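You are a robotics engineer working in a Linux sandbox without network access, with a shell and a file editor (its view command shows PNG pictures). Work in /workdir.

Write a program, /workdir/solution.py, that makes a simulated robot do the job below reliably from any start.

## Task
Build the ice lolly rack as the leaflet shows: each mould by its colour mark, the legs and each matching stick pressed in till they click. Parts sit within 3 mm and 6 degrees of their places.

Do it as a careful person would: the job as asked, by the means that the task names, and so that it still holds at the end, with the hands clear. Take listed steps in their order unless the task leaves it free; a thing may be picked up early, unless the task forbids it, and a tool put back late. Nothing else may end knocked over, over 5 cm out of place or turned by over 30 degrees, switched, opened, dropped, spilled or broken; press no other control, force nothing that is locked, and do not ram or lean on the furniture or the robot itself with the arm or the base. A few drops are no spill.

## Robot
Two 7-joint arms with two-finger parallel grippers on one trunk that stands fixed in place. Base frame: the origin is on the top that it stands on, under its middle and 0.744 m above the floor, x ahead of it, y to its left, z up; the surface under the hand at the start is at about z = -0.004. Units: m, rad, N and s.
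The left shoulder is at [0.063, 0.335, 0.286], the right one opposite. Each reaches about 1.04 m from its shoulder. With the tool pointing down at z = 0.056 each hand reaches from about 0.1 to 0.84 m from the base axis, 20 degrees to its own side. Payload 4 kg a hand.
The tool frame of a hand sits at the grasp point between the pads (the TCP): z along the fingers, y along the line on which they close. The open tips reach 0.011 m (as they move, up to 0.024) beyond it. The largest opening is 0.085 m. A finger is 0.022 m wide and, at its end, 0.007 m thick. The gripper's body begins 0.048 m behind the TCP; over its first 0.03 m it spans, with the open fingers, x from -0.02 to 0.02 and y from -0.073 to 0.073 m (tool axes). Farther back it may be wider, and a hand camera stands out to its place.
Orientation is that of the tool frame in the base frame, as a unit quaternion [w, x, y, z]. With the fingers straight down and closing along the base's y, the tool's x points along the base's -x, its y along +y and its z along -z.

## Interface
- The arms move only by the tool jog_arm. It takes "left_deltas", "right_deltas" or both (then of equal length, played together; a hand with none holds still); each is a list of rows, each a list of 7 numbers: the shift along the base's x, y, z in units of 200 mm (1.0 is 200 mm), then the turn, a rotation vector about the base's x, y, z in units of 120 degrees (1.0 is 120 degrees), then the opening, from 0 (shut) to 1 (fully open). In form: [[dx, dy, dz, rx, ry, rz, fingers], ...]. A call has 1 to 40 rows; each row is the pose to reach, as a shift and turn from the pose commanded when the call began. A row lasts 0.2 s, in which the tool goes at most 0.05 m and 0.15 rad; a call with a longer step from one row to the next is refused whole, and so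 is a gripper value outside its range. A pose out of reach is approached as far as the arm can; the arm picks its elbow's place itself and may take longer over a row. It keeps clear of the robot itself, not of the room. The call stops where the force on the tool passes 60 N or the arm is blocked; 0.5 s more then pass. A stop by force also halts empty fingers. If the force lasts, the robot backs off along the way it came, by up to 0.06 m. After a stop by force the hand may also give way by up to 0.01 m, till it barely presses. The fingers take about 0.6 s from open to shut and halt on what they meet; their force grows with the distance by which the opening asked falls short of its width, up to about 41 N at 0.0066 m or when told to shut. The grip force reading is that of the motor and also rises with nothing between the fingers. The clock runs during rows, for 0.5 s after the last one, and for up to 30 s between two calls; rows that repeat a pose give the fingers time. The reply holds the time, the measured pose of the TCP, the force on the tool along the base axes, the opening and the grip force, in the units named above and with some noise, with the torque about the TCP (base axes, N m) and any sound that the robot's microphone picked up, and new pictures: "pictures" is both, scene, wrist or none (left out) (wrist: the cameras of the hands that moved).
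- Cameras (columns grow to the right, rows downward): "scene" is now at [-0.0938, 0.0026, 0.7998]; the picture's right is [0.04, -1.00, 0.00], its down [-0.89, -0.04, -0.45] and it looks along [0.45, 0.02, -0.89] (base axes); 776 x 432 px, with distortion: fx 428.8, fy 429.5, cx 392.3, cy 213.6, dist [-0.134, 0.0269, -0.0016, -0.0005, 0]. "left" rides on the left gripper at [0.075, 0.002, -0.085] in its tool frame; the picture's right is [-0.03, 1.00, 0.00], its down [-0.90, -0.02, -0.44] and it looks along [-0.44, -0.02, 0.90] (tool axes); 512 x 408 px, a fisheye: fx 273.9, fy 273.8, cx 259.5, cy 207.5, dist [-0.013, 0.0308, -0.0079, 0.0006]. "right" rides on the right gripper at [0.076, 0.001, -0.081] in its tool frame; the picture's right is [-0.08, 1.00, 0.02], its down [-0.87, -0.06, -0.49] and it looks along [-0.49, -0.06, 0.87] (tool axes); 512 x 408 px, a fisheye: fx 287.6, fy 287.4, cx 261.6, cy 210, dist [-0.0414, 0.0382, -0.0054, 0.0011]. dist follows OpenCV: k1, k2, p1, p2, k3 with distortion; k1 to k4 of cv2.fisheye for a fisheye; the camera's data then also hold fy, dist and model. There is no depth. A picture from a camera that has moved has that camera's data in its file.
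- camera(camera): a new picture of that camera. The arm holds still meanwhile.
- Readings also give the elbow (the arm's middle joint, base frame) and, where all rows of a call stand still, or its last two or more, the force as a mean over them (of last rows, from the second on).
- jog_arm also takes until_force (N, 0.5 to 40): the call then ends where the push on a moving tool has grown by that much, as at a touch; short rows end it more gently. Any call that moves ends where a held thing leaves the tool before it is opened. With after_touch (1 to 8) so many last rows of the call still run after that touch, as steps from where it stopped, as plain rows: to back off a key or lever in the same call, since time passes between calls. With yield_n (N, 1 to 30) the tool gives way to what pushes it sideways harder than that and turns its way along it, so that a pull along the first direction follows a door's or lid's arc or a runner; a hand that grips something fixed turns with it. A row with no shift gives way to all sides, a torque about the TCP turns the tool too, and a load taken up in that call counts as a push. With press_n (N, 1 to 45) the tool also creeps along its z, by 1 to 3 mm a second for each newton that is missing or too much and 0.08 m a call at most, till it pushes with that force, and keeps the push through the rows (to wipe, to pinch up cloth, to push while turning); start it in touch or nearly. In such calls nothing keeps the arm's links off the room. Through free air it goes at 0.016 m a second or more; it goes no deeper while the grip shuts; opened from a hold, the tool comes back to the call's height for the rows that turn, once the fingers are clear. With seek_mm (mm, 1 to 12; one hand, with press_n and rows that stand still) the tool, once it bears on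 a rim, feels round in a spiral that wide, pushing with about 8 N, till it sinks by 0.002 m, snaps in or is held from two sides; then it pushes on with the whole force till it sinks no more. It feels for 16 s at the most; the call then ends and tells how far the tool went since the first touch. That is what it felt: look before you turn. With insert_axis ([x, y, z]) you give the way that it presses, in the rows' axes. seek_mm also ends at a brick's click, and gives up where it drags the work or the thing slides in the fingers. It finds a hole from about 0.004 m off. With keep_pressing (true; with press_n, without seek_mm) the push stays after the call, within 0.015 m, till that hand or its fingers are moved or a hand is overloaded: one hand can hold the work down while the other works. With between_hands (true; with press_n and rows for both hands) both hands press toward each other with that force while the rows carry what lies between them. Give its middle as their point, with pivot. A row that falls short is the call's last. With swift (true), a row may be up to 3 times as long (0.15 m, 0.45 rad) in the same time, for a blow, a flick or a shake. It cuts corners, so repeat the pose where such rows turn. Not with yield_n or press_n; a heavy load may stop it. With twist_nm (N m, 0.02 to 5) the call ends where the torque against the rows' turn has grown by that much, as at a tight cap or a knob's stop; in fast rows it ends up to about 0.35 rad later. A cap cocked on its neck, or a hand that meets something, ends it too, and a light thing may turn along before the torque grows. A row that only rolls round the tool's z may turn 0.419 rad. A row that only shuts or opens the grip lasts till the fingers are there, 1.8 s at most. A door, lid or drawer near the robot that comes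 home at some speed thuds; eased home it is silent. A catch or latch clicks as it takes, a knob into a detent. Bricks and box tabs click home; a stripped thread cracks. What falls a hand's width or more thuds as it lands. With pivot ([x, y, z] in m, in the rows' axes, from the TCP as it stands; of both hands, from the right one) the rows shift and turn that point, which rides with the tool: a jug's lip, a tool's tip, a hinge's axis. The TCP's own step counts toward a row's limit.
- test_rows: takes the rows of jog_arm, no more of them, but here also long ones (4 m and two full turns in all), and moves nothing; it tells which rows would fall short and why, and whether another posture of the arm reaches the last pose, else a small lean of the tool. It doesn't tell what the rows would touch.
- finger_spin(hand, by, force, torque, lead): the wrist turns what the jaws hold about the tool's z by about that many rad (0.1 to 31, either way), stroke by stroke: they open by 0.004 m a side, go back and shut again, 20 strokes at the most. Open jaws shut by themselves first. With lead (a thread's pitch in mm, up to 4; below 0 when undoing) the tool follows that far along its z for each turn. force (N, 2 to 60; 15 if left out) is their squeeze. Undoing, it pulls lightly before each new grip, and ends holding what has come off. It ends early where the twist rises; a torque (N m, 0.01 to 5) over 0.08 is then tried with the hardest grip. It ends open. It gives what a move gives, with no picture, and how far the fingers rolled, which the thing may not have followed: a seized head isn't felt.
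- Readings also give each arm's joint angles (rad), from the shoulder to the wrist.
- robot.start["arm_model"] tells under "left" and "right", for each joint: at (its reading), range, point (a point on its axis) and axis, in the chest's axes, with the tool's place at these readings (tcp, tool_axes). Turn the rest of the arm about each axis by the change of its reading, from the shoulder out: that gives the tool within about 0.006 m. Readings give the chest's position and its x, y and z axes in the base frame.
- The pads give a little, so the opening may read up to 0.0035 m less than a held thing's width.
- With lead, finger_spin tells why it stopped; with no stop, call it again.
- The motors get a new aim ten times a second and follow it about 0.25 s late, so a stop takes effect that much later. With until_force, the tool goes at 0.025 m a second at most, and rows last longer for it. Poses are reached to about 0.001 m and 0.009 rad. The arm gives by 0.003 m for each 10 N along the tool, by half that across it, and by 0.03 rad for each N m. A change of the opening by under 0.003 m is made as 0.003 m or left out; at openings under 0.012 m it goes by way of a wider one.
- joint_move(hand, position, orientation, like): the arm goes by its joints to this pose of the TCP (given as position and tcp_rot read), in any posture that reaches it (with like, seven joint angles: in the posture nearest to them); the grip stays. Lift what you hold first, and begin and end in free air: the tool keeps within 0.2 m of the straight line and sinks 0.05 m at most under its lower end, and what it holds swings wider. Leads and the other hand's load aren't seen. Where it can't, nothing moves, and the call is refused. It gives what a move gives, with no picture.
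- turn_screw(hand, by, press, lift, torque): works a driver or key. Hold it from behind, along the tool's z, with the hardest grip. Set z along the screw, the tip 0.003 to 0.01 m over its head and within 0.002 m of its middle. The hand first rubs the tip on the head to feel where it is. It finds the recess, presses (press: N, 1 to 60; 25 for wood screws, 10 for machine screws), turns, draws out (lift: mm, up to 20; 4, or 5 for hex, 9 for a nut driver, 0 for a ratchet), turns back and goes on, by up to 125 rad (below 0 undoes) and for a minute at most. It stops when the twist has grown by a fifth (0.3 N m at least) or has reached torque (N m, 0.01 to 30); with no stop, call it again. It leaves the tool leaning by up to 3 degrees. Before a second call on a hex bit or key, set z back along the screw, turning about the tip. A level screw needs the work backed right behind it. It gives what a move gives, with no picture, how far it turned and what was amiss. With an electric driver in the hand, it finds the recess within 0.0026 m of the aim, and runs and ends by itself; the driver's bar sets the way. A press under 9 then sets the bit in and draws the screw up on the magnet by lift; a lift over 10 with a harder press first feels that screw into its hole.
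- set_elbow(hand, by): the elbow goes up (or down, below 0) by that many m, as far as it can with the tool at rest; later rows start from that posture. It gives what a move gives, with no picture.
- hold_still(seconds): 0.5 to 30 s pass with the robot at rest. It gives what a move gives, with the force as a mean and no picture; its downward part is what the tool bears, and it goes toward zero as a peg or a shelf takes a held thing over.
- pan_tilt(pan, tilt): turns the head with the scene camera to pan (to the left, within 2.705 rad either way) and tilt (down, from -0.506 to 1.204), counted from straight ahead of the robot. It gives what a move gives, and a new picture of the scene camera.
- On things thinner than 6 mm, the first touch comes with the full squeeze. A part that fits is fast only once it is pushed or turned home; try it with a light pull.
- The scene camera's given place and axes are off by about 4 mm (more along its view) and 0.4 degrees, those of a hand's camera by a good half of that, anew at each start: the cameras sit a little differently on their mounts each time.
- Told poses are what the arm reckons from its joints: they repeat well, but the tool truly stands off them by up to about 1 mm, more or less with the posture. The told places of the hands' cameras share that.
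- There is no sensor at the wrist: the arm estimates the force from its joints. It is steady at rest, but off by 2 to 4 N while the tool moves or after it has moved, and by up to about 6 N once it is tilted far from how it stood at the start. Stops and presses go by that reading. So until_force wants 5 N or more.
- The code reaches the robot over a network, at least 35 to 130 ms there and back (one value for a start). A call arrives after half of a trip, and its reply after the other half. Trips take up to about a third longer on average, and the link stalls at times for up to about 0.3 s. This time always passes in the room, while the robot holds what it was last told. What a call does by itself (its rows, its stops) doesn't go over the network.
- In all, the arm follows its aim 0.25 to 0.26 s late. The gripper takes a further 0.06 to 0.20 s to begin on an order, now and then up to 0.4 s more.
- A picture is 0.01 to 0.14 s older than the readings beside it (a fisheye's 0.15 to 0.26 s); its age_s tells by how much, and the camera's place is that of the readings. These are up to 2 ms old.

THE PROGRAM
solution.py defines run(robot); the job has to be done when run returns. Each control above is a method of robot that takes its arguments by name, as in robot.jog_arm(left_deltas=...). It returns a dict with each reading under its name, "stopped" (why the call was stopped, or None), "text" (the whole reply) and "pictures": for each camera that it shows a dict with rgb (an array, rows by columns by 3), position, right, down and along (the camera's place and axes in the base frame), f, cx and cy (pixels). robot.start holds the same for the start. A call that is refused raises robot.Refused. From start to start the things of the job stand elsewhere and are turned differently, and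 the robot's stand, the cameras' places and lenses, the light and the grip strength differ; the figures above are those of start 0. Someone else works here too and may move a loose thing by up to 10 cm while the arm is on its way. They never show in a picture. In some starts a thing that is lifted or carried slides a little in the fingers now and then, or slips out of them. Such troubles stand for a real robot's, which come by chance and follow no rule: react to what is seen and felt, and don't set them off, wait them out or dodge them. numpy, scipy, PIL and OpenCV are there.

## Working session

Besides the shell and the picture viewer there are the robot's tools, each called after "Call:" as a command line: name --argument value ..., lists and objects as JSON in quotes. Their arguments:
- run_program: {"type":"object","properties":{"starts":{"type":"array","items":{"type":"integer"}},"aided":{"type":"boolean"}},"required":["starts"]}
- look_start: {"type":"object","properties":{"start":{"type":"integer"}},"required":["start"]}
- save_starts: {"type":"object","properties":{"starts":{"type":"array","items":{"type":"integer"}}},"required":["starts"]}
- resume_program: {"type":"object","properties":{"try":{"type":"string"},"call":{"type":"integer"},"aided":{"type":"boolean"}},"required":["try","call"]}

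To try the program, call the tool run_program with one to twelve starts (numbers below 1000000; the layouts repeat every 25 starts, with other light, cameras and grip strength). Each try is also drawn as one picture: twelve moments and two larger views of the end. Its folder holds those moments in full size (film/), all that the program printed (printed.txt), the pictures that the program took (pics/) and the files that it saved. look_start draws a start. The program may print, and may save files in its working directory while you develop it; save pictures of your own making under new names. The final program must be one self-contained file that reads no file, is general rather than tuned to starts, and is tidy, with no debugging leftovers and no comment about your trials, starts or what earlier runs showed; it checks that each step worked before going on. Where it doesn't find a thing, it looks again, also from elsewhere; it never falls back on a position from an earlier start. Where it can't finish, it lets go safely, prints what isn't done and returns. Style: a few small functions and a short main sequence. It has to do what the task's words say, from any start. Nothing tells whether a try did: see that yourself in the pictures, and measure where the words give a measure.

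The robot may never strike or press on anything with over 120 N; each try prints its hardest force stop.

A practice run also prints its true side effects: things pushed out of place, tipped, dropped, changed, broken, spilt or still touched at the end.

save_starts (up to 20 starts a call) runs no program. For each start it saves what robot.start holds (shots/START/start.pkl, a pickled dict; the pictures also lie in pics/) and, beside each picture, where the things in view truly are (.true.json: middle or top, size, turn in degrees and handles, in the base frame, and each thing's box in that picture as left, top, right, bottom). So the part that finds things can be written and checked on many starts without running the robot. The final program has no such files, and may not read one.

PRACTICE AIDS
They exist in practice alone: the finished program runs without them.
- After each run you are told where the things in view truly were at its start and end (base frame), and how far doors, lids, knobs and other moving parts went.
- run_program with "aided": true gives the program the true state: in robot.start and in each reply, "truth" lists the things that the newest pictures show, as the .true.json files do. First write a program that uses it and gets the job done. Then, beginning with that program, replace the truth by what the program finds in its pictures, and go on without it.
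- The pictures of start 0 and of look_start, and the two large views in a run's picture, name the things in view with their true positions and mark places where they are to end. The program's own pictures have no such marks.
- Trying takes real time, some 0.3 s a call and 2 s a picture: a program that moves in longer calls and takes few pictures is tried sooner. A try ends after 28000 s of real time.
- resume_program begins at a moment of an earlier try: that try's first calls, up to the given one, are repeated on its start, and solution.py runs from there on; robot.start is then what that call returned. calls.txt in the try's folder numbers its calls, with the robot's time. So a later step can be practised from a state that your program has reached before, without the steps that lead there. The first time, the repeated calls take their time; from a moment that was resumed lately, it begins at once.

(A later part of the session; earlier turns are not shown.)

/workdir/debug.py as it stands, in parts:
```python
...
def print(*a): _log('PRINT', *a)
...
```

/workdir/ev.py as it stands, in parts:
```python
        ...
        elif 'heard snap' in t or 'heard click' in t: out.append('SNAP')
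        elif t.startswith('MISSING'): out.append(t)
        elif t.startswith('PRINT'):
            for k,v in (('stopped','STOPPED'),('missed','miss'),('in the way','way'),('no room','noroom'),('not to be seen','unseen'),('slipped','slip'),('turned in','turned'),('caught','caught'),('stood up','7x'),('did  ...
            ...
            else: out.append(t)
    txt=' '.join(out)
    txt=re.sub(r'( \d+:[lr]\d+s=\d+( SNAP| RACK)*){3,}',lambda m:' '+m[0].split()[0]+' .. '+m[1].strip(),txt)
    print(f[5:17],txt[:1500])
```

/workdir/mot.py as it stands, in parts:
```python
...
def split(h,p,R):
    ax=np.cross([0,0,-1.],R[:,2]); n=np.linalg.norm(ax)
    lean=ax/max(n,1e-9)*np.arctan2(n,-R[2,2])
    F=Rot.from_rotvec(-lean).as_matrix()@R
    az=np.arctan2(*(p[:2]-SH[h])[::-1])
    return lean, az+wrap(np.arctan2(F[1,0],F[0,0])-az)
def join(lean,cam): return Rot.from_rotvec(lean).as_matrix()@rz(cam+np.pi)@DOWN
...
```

Call:
run_program --starts '[600,601,602,605,608,610,613,614,617,619,621,623]' --aided true

```text
start 600: the program ran to its end; ended at 3381 s after 1578 calls; force stops 0; side effects: none; picture: runs/031_start600/film.png
truly, at the start (base frame, m): rack plate middle [0.238, -0.272, 0.025], turned -77.0 degrees; red mould middle [0.574, -0.317, 0.05], turned -77.0 degrees; orange mould middle [0.43, -0.391, 0.055], turned -86.0 degrees; yellow mould middle [0.533, -0.517, 0.05], turned -34.0 degrees; green mould middle [0.422, -0.328, 0.055], turned 97.0 degrees; teal mould middle [0.463, -0.529, 0.05], turned -60.0 degrees; blue mould middle [0.587, -0.429, 0.05], turned -173.0 degrees; purple mould middle [0.415, -0.264, 0.055], turned 97.0 degrees; pink mould middle [0.498, -0.254, 0.055], turned 85.0 degrees; rack leg middle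 [0.25, 0.257, 0.054], turned 26.0 degrees; rack leg middle [0.244, 0.187, 0.054], turned 96.0 degrees; red stick middle [0.365, 0.201, 0.066], turned -66.0 degrees; orange stick middle [0.467, 0.065, 0.011], turned -29.0 degrees; yellow stick middle [0.458, 0.343, 0.022], turned -168.0 degrees; green stick middle [0.448, 0.211, 0.066], turned -78.0 degrees; teal stick middle [0.358, 0.264, 0.066], turned 97.0 degrees
truly, at the end (base frame, m): rack plate middle [0.347, -0.078, 0.111], turned -83.0 degrees; red mould middle [0.299, 0.001, 0.069], turned -83.0 degrees; orange mould middle [0.306, -0.055, 0.069], turned -83.0 degrees; yellow mould middle [0.312, -0.11, 0.069], turned -84.0 degrees; green mould middle [0.319, -0.165, 0.069], turned 96.0 degrees; teal mould middle [0.375, 0.01, 0.069], turned -83.0 degrees; blue mould middle [0.381, -0.046, 0.069], turned -84.0 degrees; purple mould middle [0.389, -0.102, 0.069], turned 97.0 degrees; pink mould middle [0.394, -0.157, 0.069], turned 97.0 degrees; rack leg middle [0.36, -0.2, 0.056], turned 96.0 degrees; rack leg middle [0.333, 0.043, 0.056], turned 96.0 degrees; red stick middle [0.365, 0.2, 0.066], turned -66.0 degrees; orange stick middle [0.334, 0.456, 0.016], turned -63.0 degrees; yellow stick middle [0.458, 0.342, 0.022], turned -168.0 degrees; green stick middle [0.448, 0.211, 0.066], turned -78.0 degrees; teal stick middle [0.375, 0.01, 0.112], turned 97.0 degrees

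start 601: the program ran to its end; ended at 2756 s after 1350 calls; force stops 0; side effects: none; picture: runs/031_start601/film.png
truly, at the start (base frame, m): rack plate middle [0.174, -0.115, 0.021], turned -103.0 degrees; red mould middle [0.384, -0.215, 0.05], turned -97.0 degrees; orange mould middle [0.456, -0.103, 0.05], turned -90.0 degrees; yellow mould middle [0.444, -0.347, 0.045], turned -114.0 degrees; green mould middle [0.456, -0.159, 0.05], turned 103.0 degrees; teal mould middle [0.354, -0.345, 0.045], turned -129.0 degrees; blue mould middle [0.383, -0.103, 0.05], turned 89.0 degrees; purple mould middle [0.456, -0.215, 0.05], turned -90.0 degrees; pink mould middle [0.383, -0.159, 0.05], turned 90.0 degrees; rack leg middle [0.256, 0.489, 0.049], turned 88.0 degrees; rack leg middle [0.257, 0.416, 0.049], turned -176.0 degrees; red stick middle [0.432, 0.339, 0.059], turned 92.0 degrees; orange stick middle [0.363, 0.399, 0.059], turned -88.0 degrees; yellow stick middle [0.403, 0.584, 0.016], turned -175.0 degrees; green stick middle [0.366, 0.455, 0.059], turned 106.0 degrees; teal stick middle [0.435, 0.395, 0.059], turned -90.0 degrees
truly, at the end (base frame, m): rack plate middle [0.355, 0.112, 0.099], turned -58.0 degrees; red mould middle [0.289, 0.156, 0.062], turned -58.0 degrees; orange mould middle [0.315, 0.115, 0.062], turned -58.0 degrees; yellow mould middle [0.34, 0.073, 0.062], turned -58.0 degrees; green mould middle [0.367, 0.032, 0.062], turned 122.0 degrees; teal mould middle [0.345, 0.192, 0.062], turned -57.0 degrees; blue mould middle [0.372, 0.151, 0.062], turned 122.0 degrees; purple mould middle [0.398, 0.11, 0.062], turned -58.0 degrees; pink mould middle [0.423, 0.069, 0.062], turned 122.0 degrees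; rack leg middle [0.298, 0.202, 0.05], turned 122.0 degrees; rack leg middle [0.412, 0.021, 0.05], turned 122.0 degrees; red stick middle [0.432, 0.339, 0.059], turned 92.0 degrees; orange stick middle [0.363, 0.4, 0.059], turned -88.0 degrees; yellow stick middle [0.403, 0.584, 0.016], turned -175.0 degrees; green stick middle [0.366, 0.455, 0.059], turned 106.0 degrees; teal stick middle [0.346, 0.192, 0.1], turned -57.0 degrees

start 602: the program ran to its end; ended at 855 s after 404 calls; force stops 0; side effects: none; picture: runs/031_start602/film.png
truly, at the start (base frame, m): rack plate middle [0.233, -0.516, 0.019], turned -114.0 degrees; red mould middle [0.405, -0.468, 0.043], turned 89.0 degrees; orange mould middle [0.474, -0.408, 0.043], turned 89.0 degrees; yellow mould middle [0.493, -0.589, 0.038], turned 22.0 degrees; green mould middle [0.409, -0.524, 0.043], turned 83.0 degrees; teal mould middle [0.398, -0.357, 0.043], turned 94.0 degrees; blue mould middle [0.567, -0.441, 0.038], turned 73.0 degrees; purple mould middle [0.47, -0.352, 0.043], turned -86.0 degrees; pink mould middle [0.402, -0.413, 0.043], turned -82.0 degrees; rack leg middle [0.298, 0.194, 0.043], turned 91.0 degrees; rack leg middle [0.309, 0.124, 0.043], turned -178.0 degrees; red stick middle [0.475, 0.075, 0.052], turned -108.0 degrees; orange stick middle [0.402, 0.13, 0.052], turned -101.0 degrees; yellow stick middle [0.433, 0.327, 0.009], turned -21.0 degrees; green stick middle [0.403, 0.074, 0.052], turned -85.0 degrees; teal stick middle [0.402, 0.185, 0.052], turned -83.0 degrees
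truly, at the end (base frame, m): rack plate middle [0.233, -0.516, 0.019], turned -114.0 degrees; red mould middle [0.405, -0.468, 0.043], turned 89.0 degrees; orange mould middle [0.474, -0.408, 0.043], turned 89.0 degrees; yellow mould middle [0.493, -0.589, 0.038], turned 22.0 degrees; green mould middle [0.409, -0.524, 0.043], turned 83.0 degrees; teal mould middle [0.398, -0.357, 0.043], turned 94.0 degrees; blue mould middle [0.567, -0.441, 0.038], turned 73.0 degrees; purple mould middle [0.47, -0.352, 0.043], turned -86.0 degrees; pink mould middle [0.402, -0.413, 0.043], turned -82.0 degrees; rack leg middle [0.366, -0.243, 0.044], turned 92.0 degrees; rack leg middle [0.057, 0.092, -0.005], turned 145.0 degrees; red stick middle [0.429, 0.072, 0.052], turned -93.0 degrees; orange stick middle [0.363, 0.132, 0.052], turned -103.0 degrees; yellow stick middle [0.433, 0.327, 0.009], turned -21.0 degrees; green stick middle [0.358, 0.075, 0.052], turned -100.0 degrees; teal stick middle [0.365, 0.187, 0.052], turned -92.0 degrees

start 605: the program ran to its end; ended at 2478 s after 1206 calls; force stops 0; side effects: none; picture: runs/031_start605/film.png
truly, at the start (base frame, m): rack plate middle [0.192, -0.5, 0.023], turned -90.0 degrees; red mould middle [0.375, -0.578, 0.05], turned -108.0 degrees; orange mould middle [0.459, -0.586, 0.05], turned -95.0 degrees; yellow mould middle [0.381, -0.514, 0.05], turned -95.0 degrees; green mould middle [0.393, -0.386, 0.05], turned -86.0 degrees; teal mould middle [0.47, -0.458, 0.05], turned 85.0 degrees; blue mould middle [0.464, -0.522, 0.05], turned -106.0 degrees; purple mould middle [0.387, -0.45, 0.05], turned 85.0 degrees; pink mould middle [0.481, -0.211, 0.045], turned -42.0 degrees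; rack leg middle [0.305, 0.17, 0.05], turned -159.0 degrees; rack leg middle [0.295, 0.105, 0.05], turned 87.0 degrees; red stick middle [0.419, 0.174, 0.061], turned 78.0 degrees; orange stick middle [0.467, -0.044, 0.01], turned -161.0 degrees; yellow stick middle [0.506, 0.234, 0.061], turned 87.0 degrees; green stick middle [0.415, 0.11, 0.061], turned 67.0 degrees; teal stick middle [0.499, 0.105, 0.061], turned 103.0 degrees
truly, at the end (base frame, m): rack plate middle [0.347, -0.159, 0.106], turned -93.0 degrees; red mould middle [0.314, -0.073, 0.064], turned -93.0 degrees; orange mould middle [0.311, -0.129, 0.064], turned -93.0 degrees; yellow mould middle [0.308, -0.185, 0.064], turned -93.0 degrees; green mould middle [0.305, -0.24, 0.064], turned -93.0 degrees; teal mould middle [0.39, -0.077, 0.064], turned 87.0 degrees; blue mould middle [0.388, -0.132, 0.064], turned -93.0 degrees; purple mould middle [0.385, -0.188, 0.064], turned 87.0 degrees; pink mould middle [0.381, -0.244, 0.064], turned -93.0 degrees; rack leg middle [0.353, -0.038, 0.051], turned -93.0 degrees; rack leg middle [0.34, -0.282, 0.051], turned 87.0 degrees; red stick middle [0.418, 0.175, 0.061], turned 79.0 degrees; orange stick middle [0.511, 0.371, 0.011], turned -97.0 degrees; yellow stick middle [0.504, 0.236, 0.061], turned 87.0 degrees; green stick middle [0.415, 0.111, 0.061], turned 68.0 degrees; teal stick middle [0.39, -0.077, 0.108], turned 86.0 degrees

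start 608: the program ran to its end; ended at 2337 s after 1146 calls; force stops 0; side effects: none; picture: runs/031_start608/film.png
truly, at the start (base frame, m): rack plate middle [0.185, -0.135, 0.027], turned 6.0 degrees; red mould middle [0.48, -0.158, 0.054], turned -91.0 degrees; orange mould middle [0.398, -0.159, 0.054], turned -97.0 degrees; yellow mould middle [0.482, -0.283, 0.054], turned 91.0 degrees; green mould middle [0.397, -0.097, 0.054], turned -89.0 degrees; teal mould middle [0.401, -0.285, 0.054], turned 91.0 degrees; blue mould middle [0.547, -0.177, 0.049], turned -87.0 degrees; purple mould middle [0.399, -0.222, 0.054], turned 86.0 degrees; pink mould middle [0.483, 0.021, 0.049], turned 123.0 degrees; rack leg middle [0.261, 0.468, 0.054], turned -2.0 degrees; rack leg middle [0.263, 0.364, 0.054], turned -130.0 degrees; red stick middle [0.372, 0.449, 0.065], turned 111.0 degrees; orange stick middle [0.426, 0.284, 0.065], turned 111.0 degrees; yellow stick middle [0.415, 0.596, 0.016], turned 158.0 degrees; green stick middle [0.375, 0.386, 0.065], turned -70.0 degrees; teal stick middle [0.512, 0.402, 0.016], turned -3.0 degrees
truly, at the end (base frame, m): rack plate middle [0.347, 0.1, 0.109], turned -89.0 degrees; red mould middle [0.307, 0.181, 0.068], turned -89.0 degrees; orange mould middle [0.309, 0.127, 0.068], turned -89.0 degrees; yellow mould middle [0.31, 0.072, 0.068], turned 90.0 degrees; green mould middle [0.311, 0.018, 0.068], turned -89.0 degrees; teal mould middle [0.382, 0.183, 0.068], turned 92.0 degrees; blue mould middle [0.383, 0.128, 0.068], turned -89.0 degrees; purple mould middle [0.387, 0.074, 0.068], turned 91.0 degrees; pink mould middle [0.386, 0.02, 0.068], turned 92.0 degrees; rack leg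 middle [0.344, 0.219, 0.055], turned -89.0 degrees; rack leg middle [0.349, -0.021, 0.055], turned -89.0 degrees; red stick middle [0.372, 0.449, 0.065], turned 111.0 degrees; orange stick middle [0.426, 0.284, 0.065], turned 111.0 degrees; yellow stick middle [0.415, 0.596, 0.016], turned 158.0 degrees; green stick middle [0.375, 0.386, 0.065], turned -70.0 degrees; teal stick middle [0.383, 0.183, 0.11], turned -89.0 degrees

start 610: the program ran to its end; ended at 2140 s after 1051 calls; force stops 0; side effects: none; picture: runs/031_start610/film.png
truly, at the start (base frame, m): rack plate middle [0.198, -0.52, 0.019], turned 3.0 degrees; red mould middle [0.489, -0.399, 0.047], turned 105.0 degrees; orange mould middle [0.496, -0.516, 0.047], turned -82.0 degrees; yellow mould middle [0.47, -0.641, 0.042], turned -79.0 degrees; green mould middle [0.413, -0.403, 0.047], turned -76.0 degrees; teal mould middle [0.422, -0.579, 0.047], turned 90.0 degrees; blue mould middle [0.492, -0.458, 0.047], turned -89.0 degrees; purple mould middle [0.416, -0.462, 0.047], turned 101.0 degrees; pink mould middle [0.419, -0.521, 0.047], turned 93.0 degrees; rack leg middle [0.275, 0.164, 0.046], turned 12.0 degrees; rack leg middle [0.301, 0.073, 0.046], turned 169.0 degrees; red stick middle [0.478, 0.027, 0.057], turned 93.0 degrees; orange stick middle [0.399, 0.082, 0.057], turned -105.0 degrees; yellow stick middle [0.469, 0.203, 0.057], turned -105.0 degrees; green stick middle [0.472, 0.145, 0.057], turned -106.0 degrees; teal stick middle [0.475, 0.086, 0.057], turned -73.0 degrees
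truly, at the end (base frame, m): rack plate middle [0.364, -0.197, 0.098], turned -87.0 degrees; red mould middle [0.325, -0.121, 0.06], turned 93.0 degrees; orange mould middle [0.328, -0.172, 0.06], turned -87.0 degrees; yellow mould middle [0.33, -0.224, 0.06], turned -87.0 degrees; green mould middle [0.333, -0.274, 0.06], turned -88.0 degrees; teal mould middle [0.395, -0.118, 0.06], turned 92.0 degrees; blue mould middle [0.398, -0.168, 0.06], turned -87.0 degrees; purple mould middle [0.401, -0.219, 0.06], turned 93.0 degrees; pink mould middle [0.404, -0.271, 0.06], turned 95.0 degrees; rack leg middle [0.358, -0.084, 0.048], turned 93.0 degrees; rack leg middle [0.369, -0.308, 0.048], turned -87.0 degrees; red stick middle [0.478, 0.028, 0.057], turned 93.0 degrees; orange stick middle [0.399, 0.083, 0.057], turned -104.0 degrees; yellow stick middle [0.469, 0.205, 0.057], turned -105.0 degrees; green stick middle [0.472, 0.146, 0.057], turned -106.0 degrees; teal stick middle [0.395, -0.118, 0.1], turned -89.0 degrees

start 613: the program ran to its end; ended at 1087 s after 497 calls; force stops 0; side effects: none; picture: runs/031_start613/film.png
truly, at the start (base frame, m): rack plate middle [0.05, -0.576, 0.03], turned 149.0 degrees; red mould middle [0.304, -0.648, 0.056], turned -107.0 degrees; orange mould middle [0.227, -0.632, 0.056], turned 78.0 degrees; yellow mould middle [0.402, -0.669, 0.05], turned -7.0 degrees; green mould middle [0.303, -0.402, 0.05], turned -93.0 degrees; teal mould middle [0.317, -0.589, 0.056], turned -102.0 degrees; blue mould middle [0.215, -0.691, 0.056], turned 78.0 degrees; purple mould middle [0.24, -0.573, 0.056], turned 78.0 degrees; pink mould middle [0.385, -0.389, 0.05], turned 117.0 degrees;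 rack leg middle [0.187, 0.155, 0.055], turned 17.0 degrees; rack leg middle [0.188, 0.084, 0.055], turned 96.0 degrees; red stick middle [0.304, 0.071, 0.066], turned 89.0 degrees; orange stick middle [0.4, -0.035, 0.067], turned 154.0 degrees; yellow stick middle [0.423, 0.214, 0.027], turned -158.0 degrees; green stick middle [0.306, 0.132, 0.066], turned -111.0 degrees; teal stick middle [0.457, 0.106, 0.015], turned 3.0 degrees
truly, at the end (base frame, m): rack plate middle [0.35, -0.4, 0.041], turned -113.0 degrees; red mould middle [0.304, -0.648, 0.056], turned -107.0 degrees; yellow mould middle [0.402, -0.669, 0.05], turned -7.0 degrees; green mould middle [0.343, -0.467, 0.038], turned -81.0 degrees; teal mould middle [0.317, -0.589, 0.056], turned -102.0 degrees; purple mould middle [0.24, -0.573, 0.056], turned 78.0 degrees; pink mould middle [0.394, -0.452, 0.013], turned -63.0 degrees; rack leg middle [0.262, -0.123, 0.056], turned 85.0 degrees; rack leg middle [0.24, -0.352, 0.056], turned -96.0 degrees; red stick middle [0.304, 0.071, 0.066], turned 89.0 degrees; orange stick middle [0.4, -0.035, 0.067], turned 154.0 degrees; yellow stick middle [0.423, 0.214, 0.027], turned -158.0 degrees; green stick middle [0.306, 0.132, 0.066], turned -111.0 degrees; teal stick middle [0.457, 0.106, 0.015], turned 3.0 degrees; blue stick middle [0.234, 0.335, 0.019], turned 176.0 degrees; purple stick middle [0.384, 0.129, 0.066], turned 81.0 degrees

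start 614: the program ran to its end; ended at 1875 s after 930 calls; force stops 0; side effects: none; picture: runs/031_start614/film.png
truly, at the start (base frame, m): rack plate middle [0.199, -0.077, 0.024], turned 93.0 degrees; red mould middle [0.428, -0.252, 0.052], turned 82.0 degrees; orange mould middle [0.31, -0.127, 0.052], turned -172.0 degrees; yellow mould middle [0.357, -0.18, 0.052], turned -98.0 degrees; green mould middle [0.437, -0.191, 0.052], turned 82.0 degrees; teal mould middle [0.419, -0.313, 0.052], turned -100.0 degrees; blue mould middle [0.349, -0.241, 0.052], turned -98.0 degrees; purple mould middle [0.34, -0.302, 0.052], turned 72.0 degrees; pink mould middle [0.453, -0.03, 0.047], turned -63.0 degrees; rack leg middle [0.332, 0.487, 0.052], turned 157.0 degrees; rack leg middle [0.318, 0.395, 0.052], turned 146.0 degrees; red stick middle [0.436, 0.461, 0.063], turned -94.0 degrees; orange stick middle [0.502, 0.101, 0.015], turned 87.0 degrees; yellow stick middle [0.558, 0.589, 0.018], turned 31.0 degrees; green stick middle [0.43, 0.4, 0.063], turned -89.0 degrees; teal stick middle [0.546, 0.382, 0.021], turned -10.0 degrees
truly, at the end (base frame, m): rack plate middle [0.319, 0.095, 0.106], turned -86.0 degrees; red mould middle [0.277, 0.172, 0.066], turned 94.0 degrees; orange mould middle [0.28, 0.119, 0.066], turned 93.0 degrees; yellow mould middle [0.285, 0.065, 0.066], turned -86.0 degrees; green mould middle [0.288, 0.012, 0.066], turned 94.0 degrees; teal mould middle [0.35, 0.178, 0.066], turned -86.0 degrees; blue mould middle [0.355, 0.124, 0.066], turned -86.0 degrees; purple mould middle [0.359, 0.072, 0.066], turned 94.0 degrees; pink mould middle [0.361, 0.019, 0.066], turned -86.0 degrees; rack leg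 middle [0.311, 0.212, 0.053], turned 94.0 degrees; rack leg middle [0.329, -0.023, 0.053], turned 94.0 degrees; red stick middle [0.436, 0.461, 0.063], turned -94.0 degrees; orange stick middle [0.502, 0.101, 0.015], turned 87.0 degrees; yellow stick middle [0.558, 0.589, 0.018], turned 30.0 degrees; green stick middle [0.43, 0.4, 0.063], turned -89.0 degrees; teal stick middle [0.35, 0.178, 0.107], turned 94.0 degrees

start 617: the program ran to its end; ended at 1949 s after 948 calls; force stops 0; side effects: none; picture: runs/031_start617/film.png
truly, at the start (base frame, m): rack plate middle [0.181, -0.089, 0.024], turned 94.0 degrees; red mould middle [0.469, -0.225, 0.055], turned 87.0 degrees; orange mould middle [0.387, -0.282, 0.055], turned 74.0 degrees; yellow mould middle [0.521, -0.401, 0.05], turned -162.0 degrees; green mould middle [0.466, -0.286, 0.055], turned -93.0 degrees; teal mould middle [0.383, -0.409, 0.05], turned -74.0 degrees; blue mould middle [0.393, -0.16, 0.055], turned -93.0 degrees; purple mould middle [0.39, -0.221, 0.055], turned 87.0 degrees; pink mould middle [0.472, -0.164, 0.055], turned 85.0 degrees; rack leg middle [0.307, 0.406, 0.054], turned 85.0 degrees; rack leg middle [0.295, 0.339, 0.054], turned 84.0 degrees; red stick middle [0.409, 0.337, 0.065], turned 100.0 degrees; orange stick middle [0.49, 0.179, 0.03], turned 61.0 degrees; yellow stick middle [0.494, 0.388, 0.065], turned 78.0 degrees; green stick middle [0.488, 0.328, 0.065], turned -99.0 degrees; teal stick middle [0.416, 0.397, 0.065], turned 84.0 degrees
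truly, at the end (base frame, m): rack plate middle [0.346, 0.056, 0.108], turned -93.0 degrees; red mould middle [0.313, 0.137, 0.068], turned 88.0 degrees; orange mould middle [0.311, 0.085, 0.068], turned 87.0 degrees; yellow mould middle [0.308, 0.031, 0.068], turned -93.0 degrees; green mould middle [0.304, -0.022, 0.068], turned -92.0 degrees; teal mould middle [0.385, 0.134, 0.068], turned -92.0 degrees; blue mould middle [0.383, 0.08, 0.068], turned -93.0 degrees; purple mould middle [0.382, 0.028, 0.068], turned -93.0 degrees; pink mould middle [0.378, -0.026, 0.068], turned 87.0 degrees; rack leg middle [0.352, 0.172, 0.056], turned 87.0 degrees; rack leg middle [0.34, -0.06, 0.056], turned 87.0 degrees; red stick middle [0.409, 0.336, 0.065], turned 100.0 degrees; orange stick middle [0.49, 0.179, 0.03], turned 61.0 degrees; yellow stick middle [0.494, 0.387, 0.065], turned 78.0 degrees; teal stick middle [0.386, 0.134, 0.109], turned 87.0 degrees; blue stick middle [0.383, 0.08, 0.11], turned 88.0 degrees

start 619: the program ran to its end; ended at 2972 s after 1321 calls; force stops 0; side effects: none; picture: runs/031_start619/film.png
truly, at the start (base frame, m): rack plate middle [0.201, -0.083, 0.022], turned 58.0 degrees; red mould middle [0.402, -0.086, 0.051], turned 77.0 degrees; orange mould middle [0.397, -0.214, 0.051], turned 88.0 degrees; yellow mould middle [0.481, -0.217, 0.051], turned 78.0 degrees; green mould middle [0.478, -0.281, 0.051], turned 88.0 degrees; teal mould middle [0.395, -0.278, 0.051], turned 88.0 degrees; blue mould middle [0.483, -0.153, 0.051], turned -92.0 degrees; purple mould middle [0.4, -0.15, 0.051], turned 88.0 degrees; pink mould middle [0.503, 0.026, 0.045], turned 8.0 degrees; rack leg middle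 [0.305, 0.504, 0.05], turned 84.0 degrees; rack leg middle [0.303, 0.41, 0.05], turned 13.0 degrees; red stick middle [0.428, 0.472, 0.061], turned 102.0 degrees; orange stick middle [0.509, 0.405, 0.061], turned -92.0 degrees; yellow stick middle [0.578, 0.556, 0.012], turned 4.0 degrees; green stick middle [0.426, 0.408, 0.061], turned -111.0 degrees; teal stick middle [0.501, 0.297, 0.061], turned 93.0 degrees
truly, at the end (base frame, m): rack plate middle [0.363, 0.136, 0.107], turned -2.0 degrees; red mould middle [0.278, 0.101, 0.065], turned 178.0 degrees; orange mould middle [0.334, 0.099, 0.065], turned 178.0 degrees; yellow mould middle [0.389, 0.097, 0.065], turned 178.0 degrees; green mould middle [0.445, 0.095, 0.065], turned 177.0 degrees; teal mould middle [0.281, 0.178, 0.065], turned 179.0 degrees; blue mould middle [0.337, 0.175, 0.065], turned -1.0 degrees; purple mould middle [0.393, 0.172, 0.065], turned 178.0 degrees; pink mould middle [0.447, 0.172, 0.065], turned -2.0 degrees; rack leg middle [0.24, 0.141, 0.052], turned -2.0 degrees; rack leg middle [0.484, 0.132, 0.052], turned 178.0 degrees; red stick middle [0.428, 0.472, 0.061], turned 102.0 degrees; orange stick middle [0.509, 0.405, 0.061], turned -92.0 degrees; yellow stick middle [0.578, 0.556, 0.012], turned 4.0 degrees; green stick middle [0.426, 0.408, 0.061], turned -111.0 degrees; teal stick middle [0.555, 0.266, 0.022], turned 180.0 degrees

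start 621: the program ran to its end; ended at 1858 s after 885 calls; force stops 0; side effects: none; picture: runs/031_start621/film.png
truly, at the start (base frame, m): rack plate middle [0.25, -0.487, 0.023], turned 2.0 degrees; red mould middle [0.441, -0.465, 0.048], turned 100.0 degrees; orange mould middle [0.451, -0.524, 0.048], turned 100.0 degrees; yellow mould middle [0.538, -0.57, 0.048], turned 100.0 degrees; green mould middle [0.431, -0.406, 0.048], turned -67.0 degrees; teal mould middle [0.461, -0.583, 0.048], turned 100.0 degrees; blue mould middle [0.528, -0.511, 0.048], turned 112.0 degrees; purple mould middle [0.518, -0.452, 0.048], turned 100.0 degrees; pink mould middle [0.509, -0.274, 0.043], turned 133.0 degrees; rack leg middle [0.261, 0.143, 0.048], turned 152.0 degrees; rack leg middle [0.282, 0.062, 0.048], turned 101.0 degrees; red stick middle [0.386, 0.097, 0.058], turned -97.0 degrees; orange stick middle [0.47, 0.046, 0.058], turned 96.0 degrees; yellow stick middle [0.464, 0.105, 0.058], turned -101.0 degrees; green stick middle [0.38, 0.157, 0.058], turned -75.0 degrees; teal stick middle [0.451, 0.224, 0.058], turned -66.0 degrees
truly, at the end (base frame, m): rack plate middle [0.389, -0.184, 0.101], turned -93.0 degrees; red mould middle [0.357, -0.104, 0.062], turned 87.0 degrees; orange mould middle [0.354, -0.156, 0.062], turned 86.0 degrees; yellow mould middle [0.351, -0.207, 0.062], turned 87.0 degrees; green mould middle [0.348, -0.259, 0.062], turned -93.0 degrees; teal mould middle [0.43, -0.109, 0.062], turned 87.0 degrees; blue mould middle [0.427, -0.161, 0.062], turned 87.0 degrees; purple mould middle [0.424, -0.212, 0.062], turned 87.0 degrees; pink mould middle [0.42, -0.263, 0.062], turned 88.0 degrees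; rack leg middle [0.394, -0.07, 0.049], turned 87.0 degrees; rack leg middle [0.384, -0.298, 0.049], turned 87.0 degrees; red stick middle [0.386, 0.096, 0.058], turned -97.0 degrees; orange stick middle [0.47, 0.045, 0.058], turned 96.0 degrees; yellow stick middle [0.463, 0.105, 0.058], turned -102.0 degrees; green stick middle [0.38, 0.156, 0.058], turned -75.0 degrees; teal stick middle [0.43, -0.109, 0.102], turned -93.0 degrees

start 623: the program ran to its end; ended at 2890 s after 1353 calls; force stops 0; side effects: none; picture: runs/031_start623/film.png
truly, at the start (base frame, m): rack plate middle [0.235, -0.467, 0.022], turned -100.0 degrees; red mould middle [0.375, -0.419, 0.049], turned 99.0 degrees; orange mould middle [0.453, -0.359, 0.049], turned -91.0 degrees; yellow mould middle [0.519, -0.447, 0.044], turned 109.0 degrees; green mould middle [0.375, -0.359, 0.049], turned -90.0 degrees; teal mould middle [0.375, -0.479, 0.049], turned 90.0 degrees; blue mould middle [0.453, -0.419, 0.049], turned 90.0 degrees; purple mould middle [0.375, -0.299, 0.049], turned -90.0 degrees; pink mould middle [0.464, -0.212, 0.044], turned 120.0 degrees; rack leg middle [0.232, 0.261, 0.048], turned -29.0 degrees; rack leg middle [0.25, 0.184, 0.048], turned 174.0 degrees; red stick middle [0.358, 0.209, 0.059], turned 92.0 degrees; orange stick middle [0.438, 0.153, 0.059], turned 93.0 degrees; yellow stick middle [0.431, 0.332, 0.059], turned 111.0 degrees; green stick middle [0.433, 0.272, 0.059], turned 106.0 degrees; teal stick middle [0.436, 0.212, 0.059], turned 83.0 degrees
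truly, at the end (base frame, m): rack plate middle [0.317, -0.067, 0.101], turned -87.0 degrees; red mould middle [0.277, 0.009, 0.062], turned 93.0 degrees; orange mould middle [0.28, -0.043, 0.062], turned -87.0 degrees; yellow mould middle [0.312, -0.224, 0.007], turned -132.0 degrees; green mould middle [0.285, -0.147, 0.062], turned -87.0 degrees; teal mould middle [0.35, 0.013, 0.062], turned 92.0 degrees; blue mould middle [0.352, -0.039, 0.062], turned 93.0 degrees; purple mould middle [0.354, -0.092, 0.062], turned -87.0 degrees; pink mould middle [0.356, -0.144, 0.062], turned 93.0 degrees; rack leg middle [0.312, 0.047, 0.049], turned 93.0 degrees; rack leg middle [0.323, -0.182, 0.049], turned -87.0 degrees; red stick middle [0.358, 0.209, 0.059], turned 92.0 degrees; orange stick middle [0.438, 0.154, 0.059], turned 93.0 degrees; yellow stick middle [0.43, 0.333, 0.059], turned 111.0 degrees; green stick middle [0.433, 0.272, 0.059], turned 106.0 degrees; teal stick middle [0.351, 0.013, 0.102], turned 92.0 degrees
```

```bash
cd /workdir; python - <<'E'
s=open('ev.py').read()
s=s.replace("""    print(f[5:17],' '.join(out[:70]))""","""    txt=' '.join(out)
    txt=re.sub(r'( \\d+:[lr]\\d+s=\\d+( SNAP| RACK)*){3,}',lambda m:' '+m[0].split()[0]+' .. '+m[1].strip(),txt)
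    print(f[5:17],txt[:1500])""").replace("        elif t.startswith('PRINT'):","        elif t.startswith('MISSING'): out.append(t)\n        elif t.startswith('PRINT'):")
open('ev.py','w').write(s)
E
python ev.py 031
```

```text
031_start600 96:l59c=60 LAY 141:r6s=6 148:arm 154:arm LAY 160:arm LAY 196:r6s=6 SNAP 237:l61c=60 LAY 277:l6s=6 295:r6s=6 
  299:DROP plate z263 299:slip SNAP RACK 375:l6s=6 .. 437:r27s=28 
  447:DROP blue mould z195 447:slip 480:r27s=28 .. 535:r27s=28 
  541:DROP pink mould z248 541:slip 575:l57c=58 LAY 622:l57c=58 LAY 665:l46p=44 HO 684:r27s=28 .. 836:l11s=11 SNAP 
  845:DROP teal stick z241 845:slip 886:r11s=11 893:nohome 911:l11s=11 919:nohome 937:r11s=11 RACK 976:nohome 991:r11s=11 1006:STOPPED 1024:l15p=15 1027:caught 1043:l15p=4 LAY 1092:l3p=4 1094:slip REF 1199:l3p=4 HO 1222:way(r11s) LAY 1266:l3p=4 HO 1289:way(r11s) LAY 1334:l3p=4 HO 1355:r11s=11 SNAP 1395:l11s=11 SNAP 1423:l15p=15 HO 1443:r11s=11 
  1455:DROP pink stick z363 1455:slip 1485:l23c=26 LAY 1528:l15p=15 HO 1549:r11s=11 SNAP MISSING ['teal stick']
031_start601 99:l5s=6 
  110:DROP leg z126 118:noin 135:jam LAY 175:l5s=6 SNAP 212:l5s=6 SNAP 248:l49c=47 LAY RACK 309:r5s=6 
  314:DROP plate z300 314:slip RACK 358:r5s=6 .. 444:r24s=23 REF 535:r24s=23 
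  542:DROP pink mould z225 542:slip 578:l48c=46 LAY 584:slip 617:l50c=48 LAY 661:l39p=36 HO 682:r24s=24 .. 774:r24s=23 
  784:DROP yellow mould z204 784:slip 822:r24s=23 .. 878:l9s=10 
  888:DROP teal stick z181 888:slip 931:r13c=13 LAY 972:l13p=13 HO 991:r9s=10 SNAP 1033:l13p=13 HO 1055:r9s=10 SNAP 1096:l51c=51 LAY 1135:l13p=13 HO 1157:r9s=10 
  1169:DROP purple stick z392 1169:slip 1197:r20c=22 LAY 1241:l13p=13 HO 1260:r9s=10 SNAP 1301:l13p=13 HO 1323:r9s=10 SNAP MISSING []
031_start602 97:l5s=6 100:slip REF 176:l81c=82 PRINT 1.0588235294117645 is not a number from 0 to 1; trying again 211:miss(l71p) 225:l80c=81 LAY 267:l71p=71 HO 286:r5s=6 SNAP REF 399:arm 400:arm 401:arm 402:arm 403:STOPPED MISSING ['leg', 'plate', 'teal mould', 'blue mould', 'purple mould', 'pink mould', 'red mould', 'orange mould', 'yellow mould', 'green mould', 'teal stick', 'blue stick', 'purple stick', 'pink stick']
031_start605 96:l6s=6 
  105:DROP leg z145 105:slip 139:r6s=6 SNAP 176:l6s=6 SNAP 213:l21c=14 LAY RACK 270:r6s=6 
  280:DROP plate z166 280:slip RACK 333:l6s=6 .. 423:r27s=28 
  432:DROP purple mould z142 432:slip 464:r27s=28 .. 606:r27s=28 
  615:DROP green mould z155 615:slip 647:r27s=28 675:l11s=11 
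  684:DROP teal stick z195 684:slip 685:arm 721:r11s=11 RACK 760:nohome 775:r11s=11 SNAP 804:l23c=26 LAY 845:l15p=15 HO 867:r11s=11 SNAP 906:l60c=60 LAY 945:l15p=15 HO 965:r11s=11 SNAP 1002:way(l23c) 1017:l60c=60 LAY 1059:l15p=15 HO 1079:r11s=11 
  1090:DROP pink stick z371 1090:slip 1117:r23c=26 LAY 1162:l15p=15 HO 1182:r11s=11 SNAP MISSING []
031_start608 97:l6s=6 SNAP 132:l6s=6 
  143:DROP leg z135 151:noin 169:noin LAY 208:l6s=6 SNAP RACK 261:r6s=6 
  268:DROP plate z169 268:slip RACK 325:r6s=6 .. 383:r27s=27 
  391:DROP blue mould z239 391:slip 429:way(r27s) 465:l27s=29 .. 607:r27s=27 
  618:DROP yellow mould z221 618:slip 651:l27s=27 681:r27s=27 712:l58c=58 LAY 752:l14p=14 HO 773:r10s=11 
  777:DROP teal stick z424 781:slip 815:way(l14p) 832:l15p=4 LAY 874:l3p=4 HO 899:way(r10s) LAY 938:l3p=4 HO 960:r10s=11 SNAP 1002:l10s=11 
  1008:DROP blue stick z256 1008:slip 1040:l10s=11 SNAP 1069:l10s=11 SNAP 1100:l14p=14 HO 1122:r10s=11 SNAP MISSING []
031_start610 97:l5s=6 SNAP 135:l5s=6 
  144:DROP leg z132 144:slip REF 248:r5s=6 SNAP RACK 300:r5s=6 
  310:DROP plate z138 310:slip RACK 342:l5s=6 .. 459:r25s=25 
  468:DROP pink mould z135 468:slip 501:r25s=25 .. 612:r25s=25 
  616:DROP green mould z300 616:slip 647:r25s=26 676:l10s=10 
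  685:DROP teal stick z186 685:slip REF 788:l13p=14 HO 809:r10s=10 .. 874:l10s=10 SNAP 903:l14p=14 HO 923:r10s=10 
  934:DROP pink stick z349 934:slip 961:r13c=14 LAY 1010:l14p=14 HO 1030:r10s=10 SNAP MISSING []
031_start613 93:r26s=26 LAY 
  98:DROP green mould z299 98:slip 117:r6s=6 
  123:DROP leg z300 123:slip 155:l16c=17 LAY 196:l76p=77 HO 215:r6s=6 .. 314:r6s=6 
  320:DROP plate z299 320:slip RACK REF 408:miss(r6s) RACK 437:miss(r6s) RACK 466:miss(r6s) RACK 496:STOPPED MISSING ['plate', 'teal mould', 'blue mould', 'purple mould', 'pink mould', 'red mould', 'orange mould', 'yellow mould', 'green mould', 'teal stick', 'blue stick', 'purple stick', 'pink stick']
031_start614 98:l6s=6 99:slip 131:l6s=6 
  142:DROP leg z129 150:noin 157:arm LAY 194:l6s=6 .. 352:r26s=26 
  360:DROP blue mould z240 360:slip 396:miss(l36c) 413:miss(l35c) 428:miss(l37c) 444:STOPPED 460:r26s=26 .. 575:r26s=26 
  585:DROP yellow mould z162 585:slip 618:l26s=26 647:r26s=26 678:l57c=57 LAY 717:l14p=14 HO 738:r10s=11 SNAP 778:l10s=11 
  782:DROP purple stick z299 782:slip 814:l10s=10 SNAP 844:l55c=56 LAY 884:l14p=14 HO 906:r10s=11 SNAP MISSING ['blue mould', 'blue stick']
031_start617 100:l6s=6 
  105:DROP leg z299 105:slip 139:l77p=77 HO 159:r6s=6 SNAP 203:l6s=6 SNAP 238:l14p=14 LAY RACK 296:l6s=6 .. 388:r26s=26 
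  395:DROP purple mould z240 395:slip 432:l22p=22 HO 452:r26s=26 .. 605:r26s=26 
  615:DROP green mould z222 615:slip 655:l26s=26 682:l10s=10 
  691:DROP teal stick z217 691:slip 723:l10s=11 SNAP 752:l57c=56 LAY 790:l14p=14 HO 812:r10s=11 SNAP 854:l10s=10 SNAP 883:l14p=14 HO 904:r10s=11 
  916:DROP pink stick z383 916:slip 941:arm 942:arm 944:arm 945:STOPPED MISSING ['pink stick']
031_start619 96:r27s=28 LAY 141:l6s=6 
  147:DROP leg z299 147:slip REF 222:l17c=18 LAY 264:l81p=81 HO 284:r6s=6 .. 411:r27s=27 
  415:DROP teal mould z299 415:slip 444:r27s=28 .. 644:r27s=28 
  653:DROP green mould z243 653:slip 691:r27s=28 REF 767:noroom REF 832:noroom REF 898:noroom REF 964:noroom REF 1027:STOPPED 1045:l11s=11 
  1055:DROP blue stick z186 1055:slip 1094:l11s=11 1109:nohome 1128:r11s=11 SNAP 1159:l15p=15 HO 1179:r11s=11 SNAP 1220:l15p=15 HO 1241:r11s=11 
  1253:DROP pink stick z397 1253:slip 1283:r15c=15 LAY 1313:arm 1314:arm 1316:arm 1317:STOPPED MISSING ['teal stick', 'pink stick']
031_start621 94:l6s=6 SNAP 133:l6s=6 
  136:DROP leg z151 136:slip 166:l6s=6 SNAP 202:l14p=14 LAY RACK 261:r6s=6 .. 377:r26s=26 
  387:DROP pink mould z131 406:r26s=26 435:r26s=26 
  445:DROP orange mould z150 445:slip 477:r26s=26 .. 590:l10s=10 SNAP 619:l14p=14 HO 638:r10s=10 
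  649:DROP purple stick z362 649:slip 676:way(r57c) 690:way(r22c) 706:way(r58c) 720:STOPPED 739:l14p=14 HO 760:r10s=10 
  771:DROP pink stick z377 771:slip 799:r14c=14 LAY 842:l14p=14 HO 862:r10s=10 SNAP MISSING ['purple stick']
031_start623 96:l6s=6 SNAP 131:l58c=57 LAY 173:l6s=6 
  183:DROP leg z130 183:slip 218:l16c=17 LAY 257:l76p=76 HO 276:r6s=6 SNAP RACK 337:r6s=6 
  347:DROP plate z128 348:noin RACK 396:r26s=26 .. 568:r26s=26 
  574:DROP yellow mould z300 574:slip 608:miss(l53c) REF 681:noroom REF 744:noroom REF 808:STOPPED 824:r26s=26 
  832:DROP green mould z232 832:slip 865:r26s=26 894:l10s=10 SNAP REF 979:way(l22c) 1010:way(l14p) 1025:way(l14p) 1038:way(l14p) 1053:STOPPED 1068:l10s=10 
  1073:DROP purple stick z299 1073:slip 1102:l56c=56 LAY 1141:l14p=14 HO 1161:r10s=11 SNAP 1201:l14p=14 HO 1221:r10s=10 
  1233:DROP pink stick z372 1233:slip 1264:l53c=9 LAY 1307:l14p=14 HO 1328:r10s=11 SNAP MISSING ['yellow mould', 'blue stick']
```

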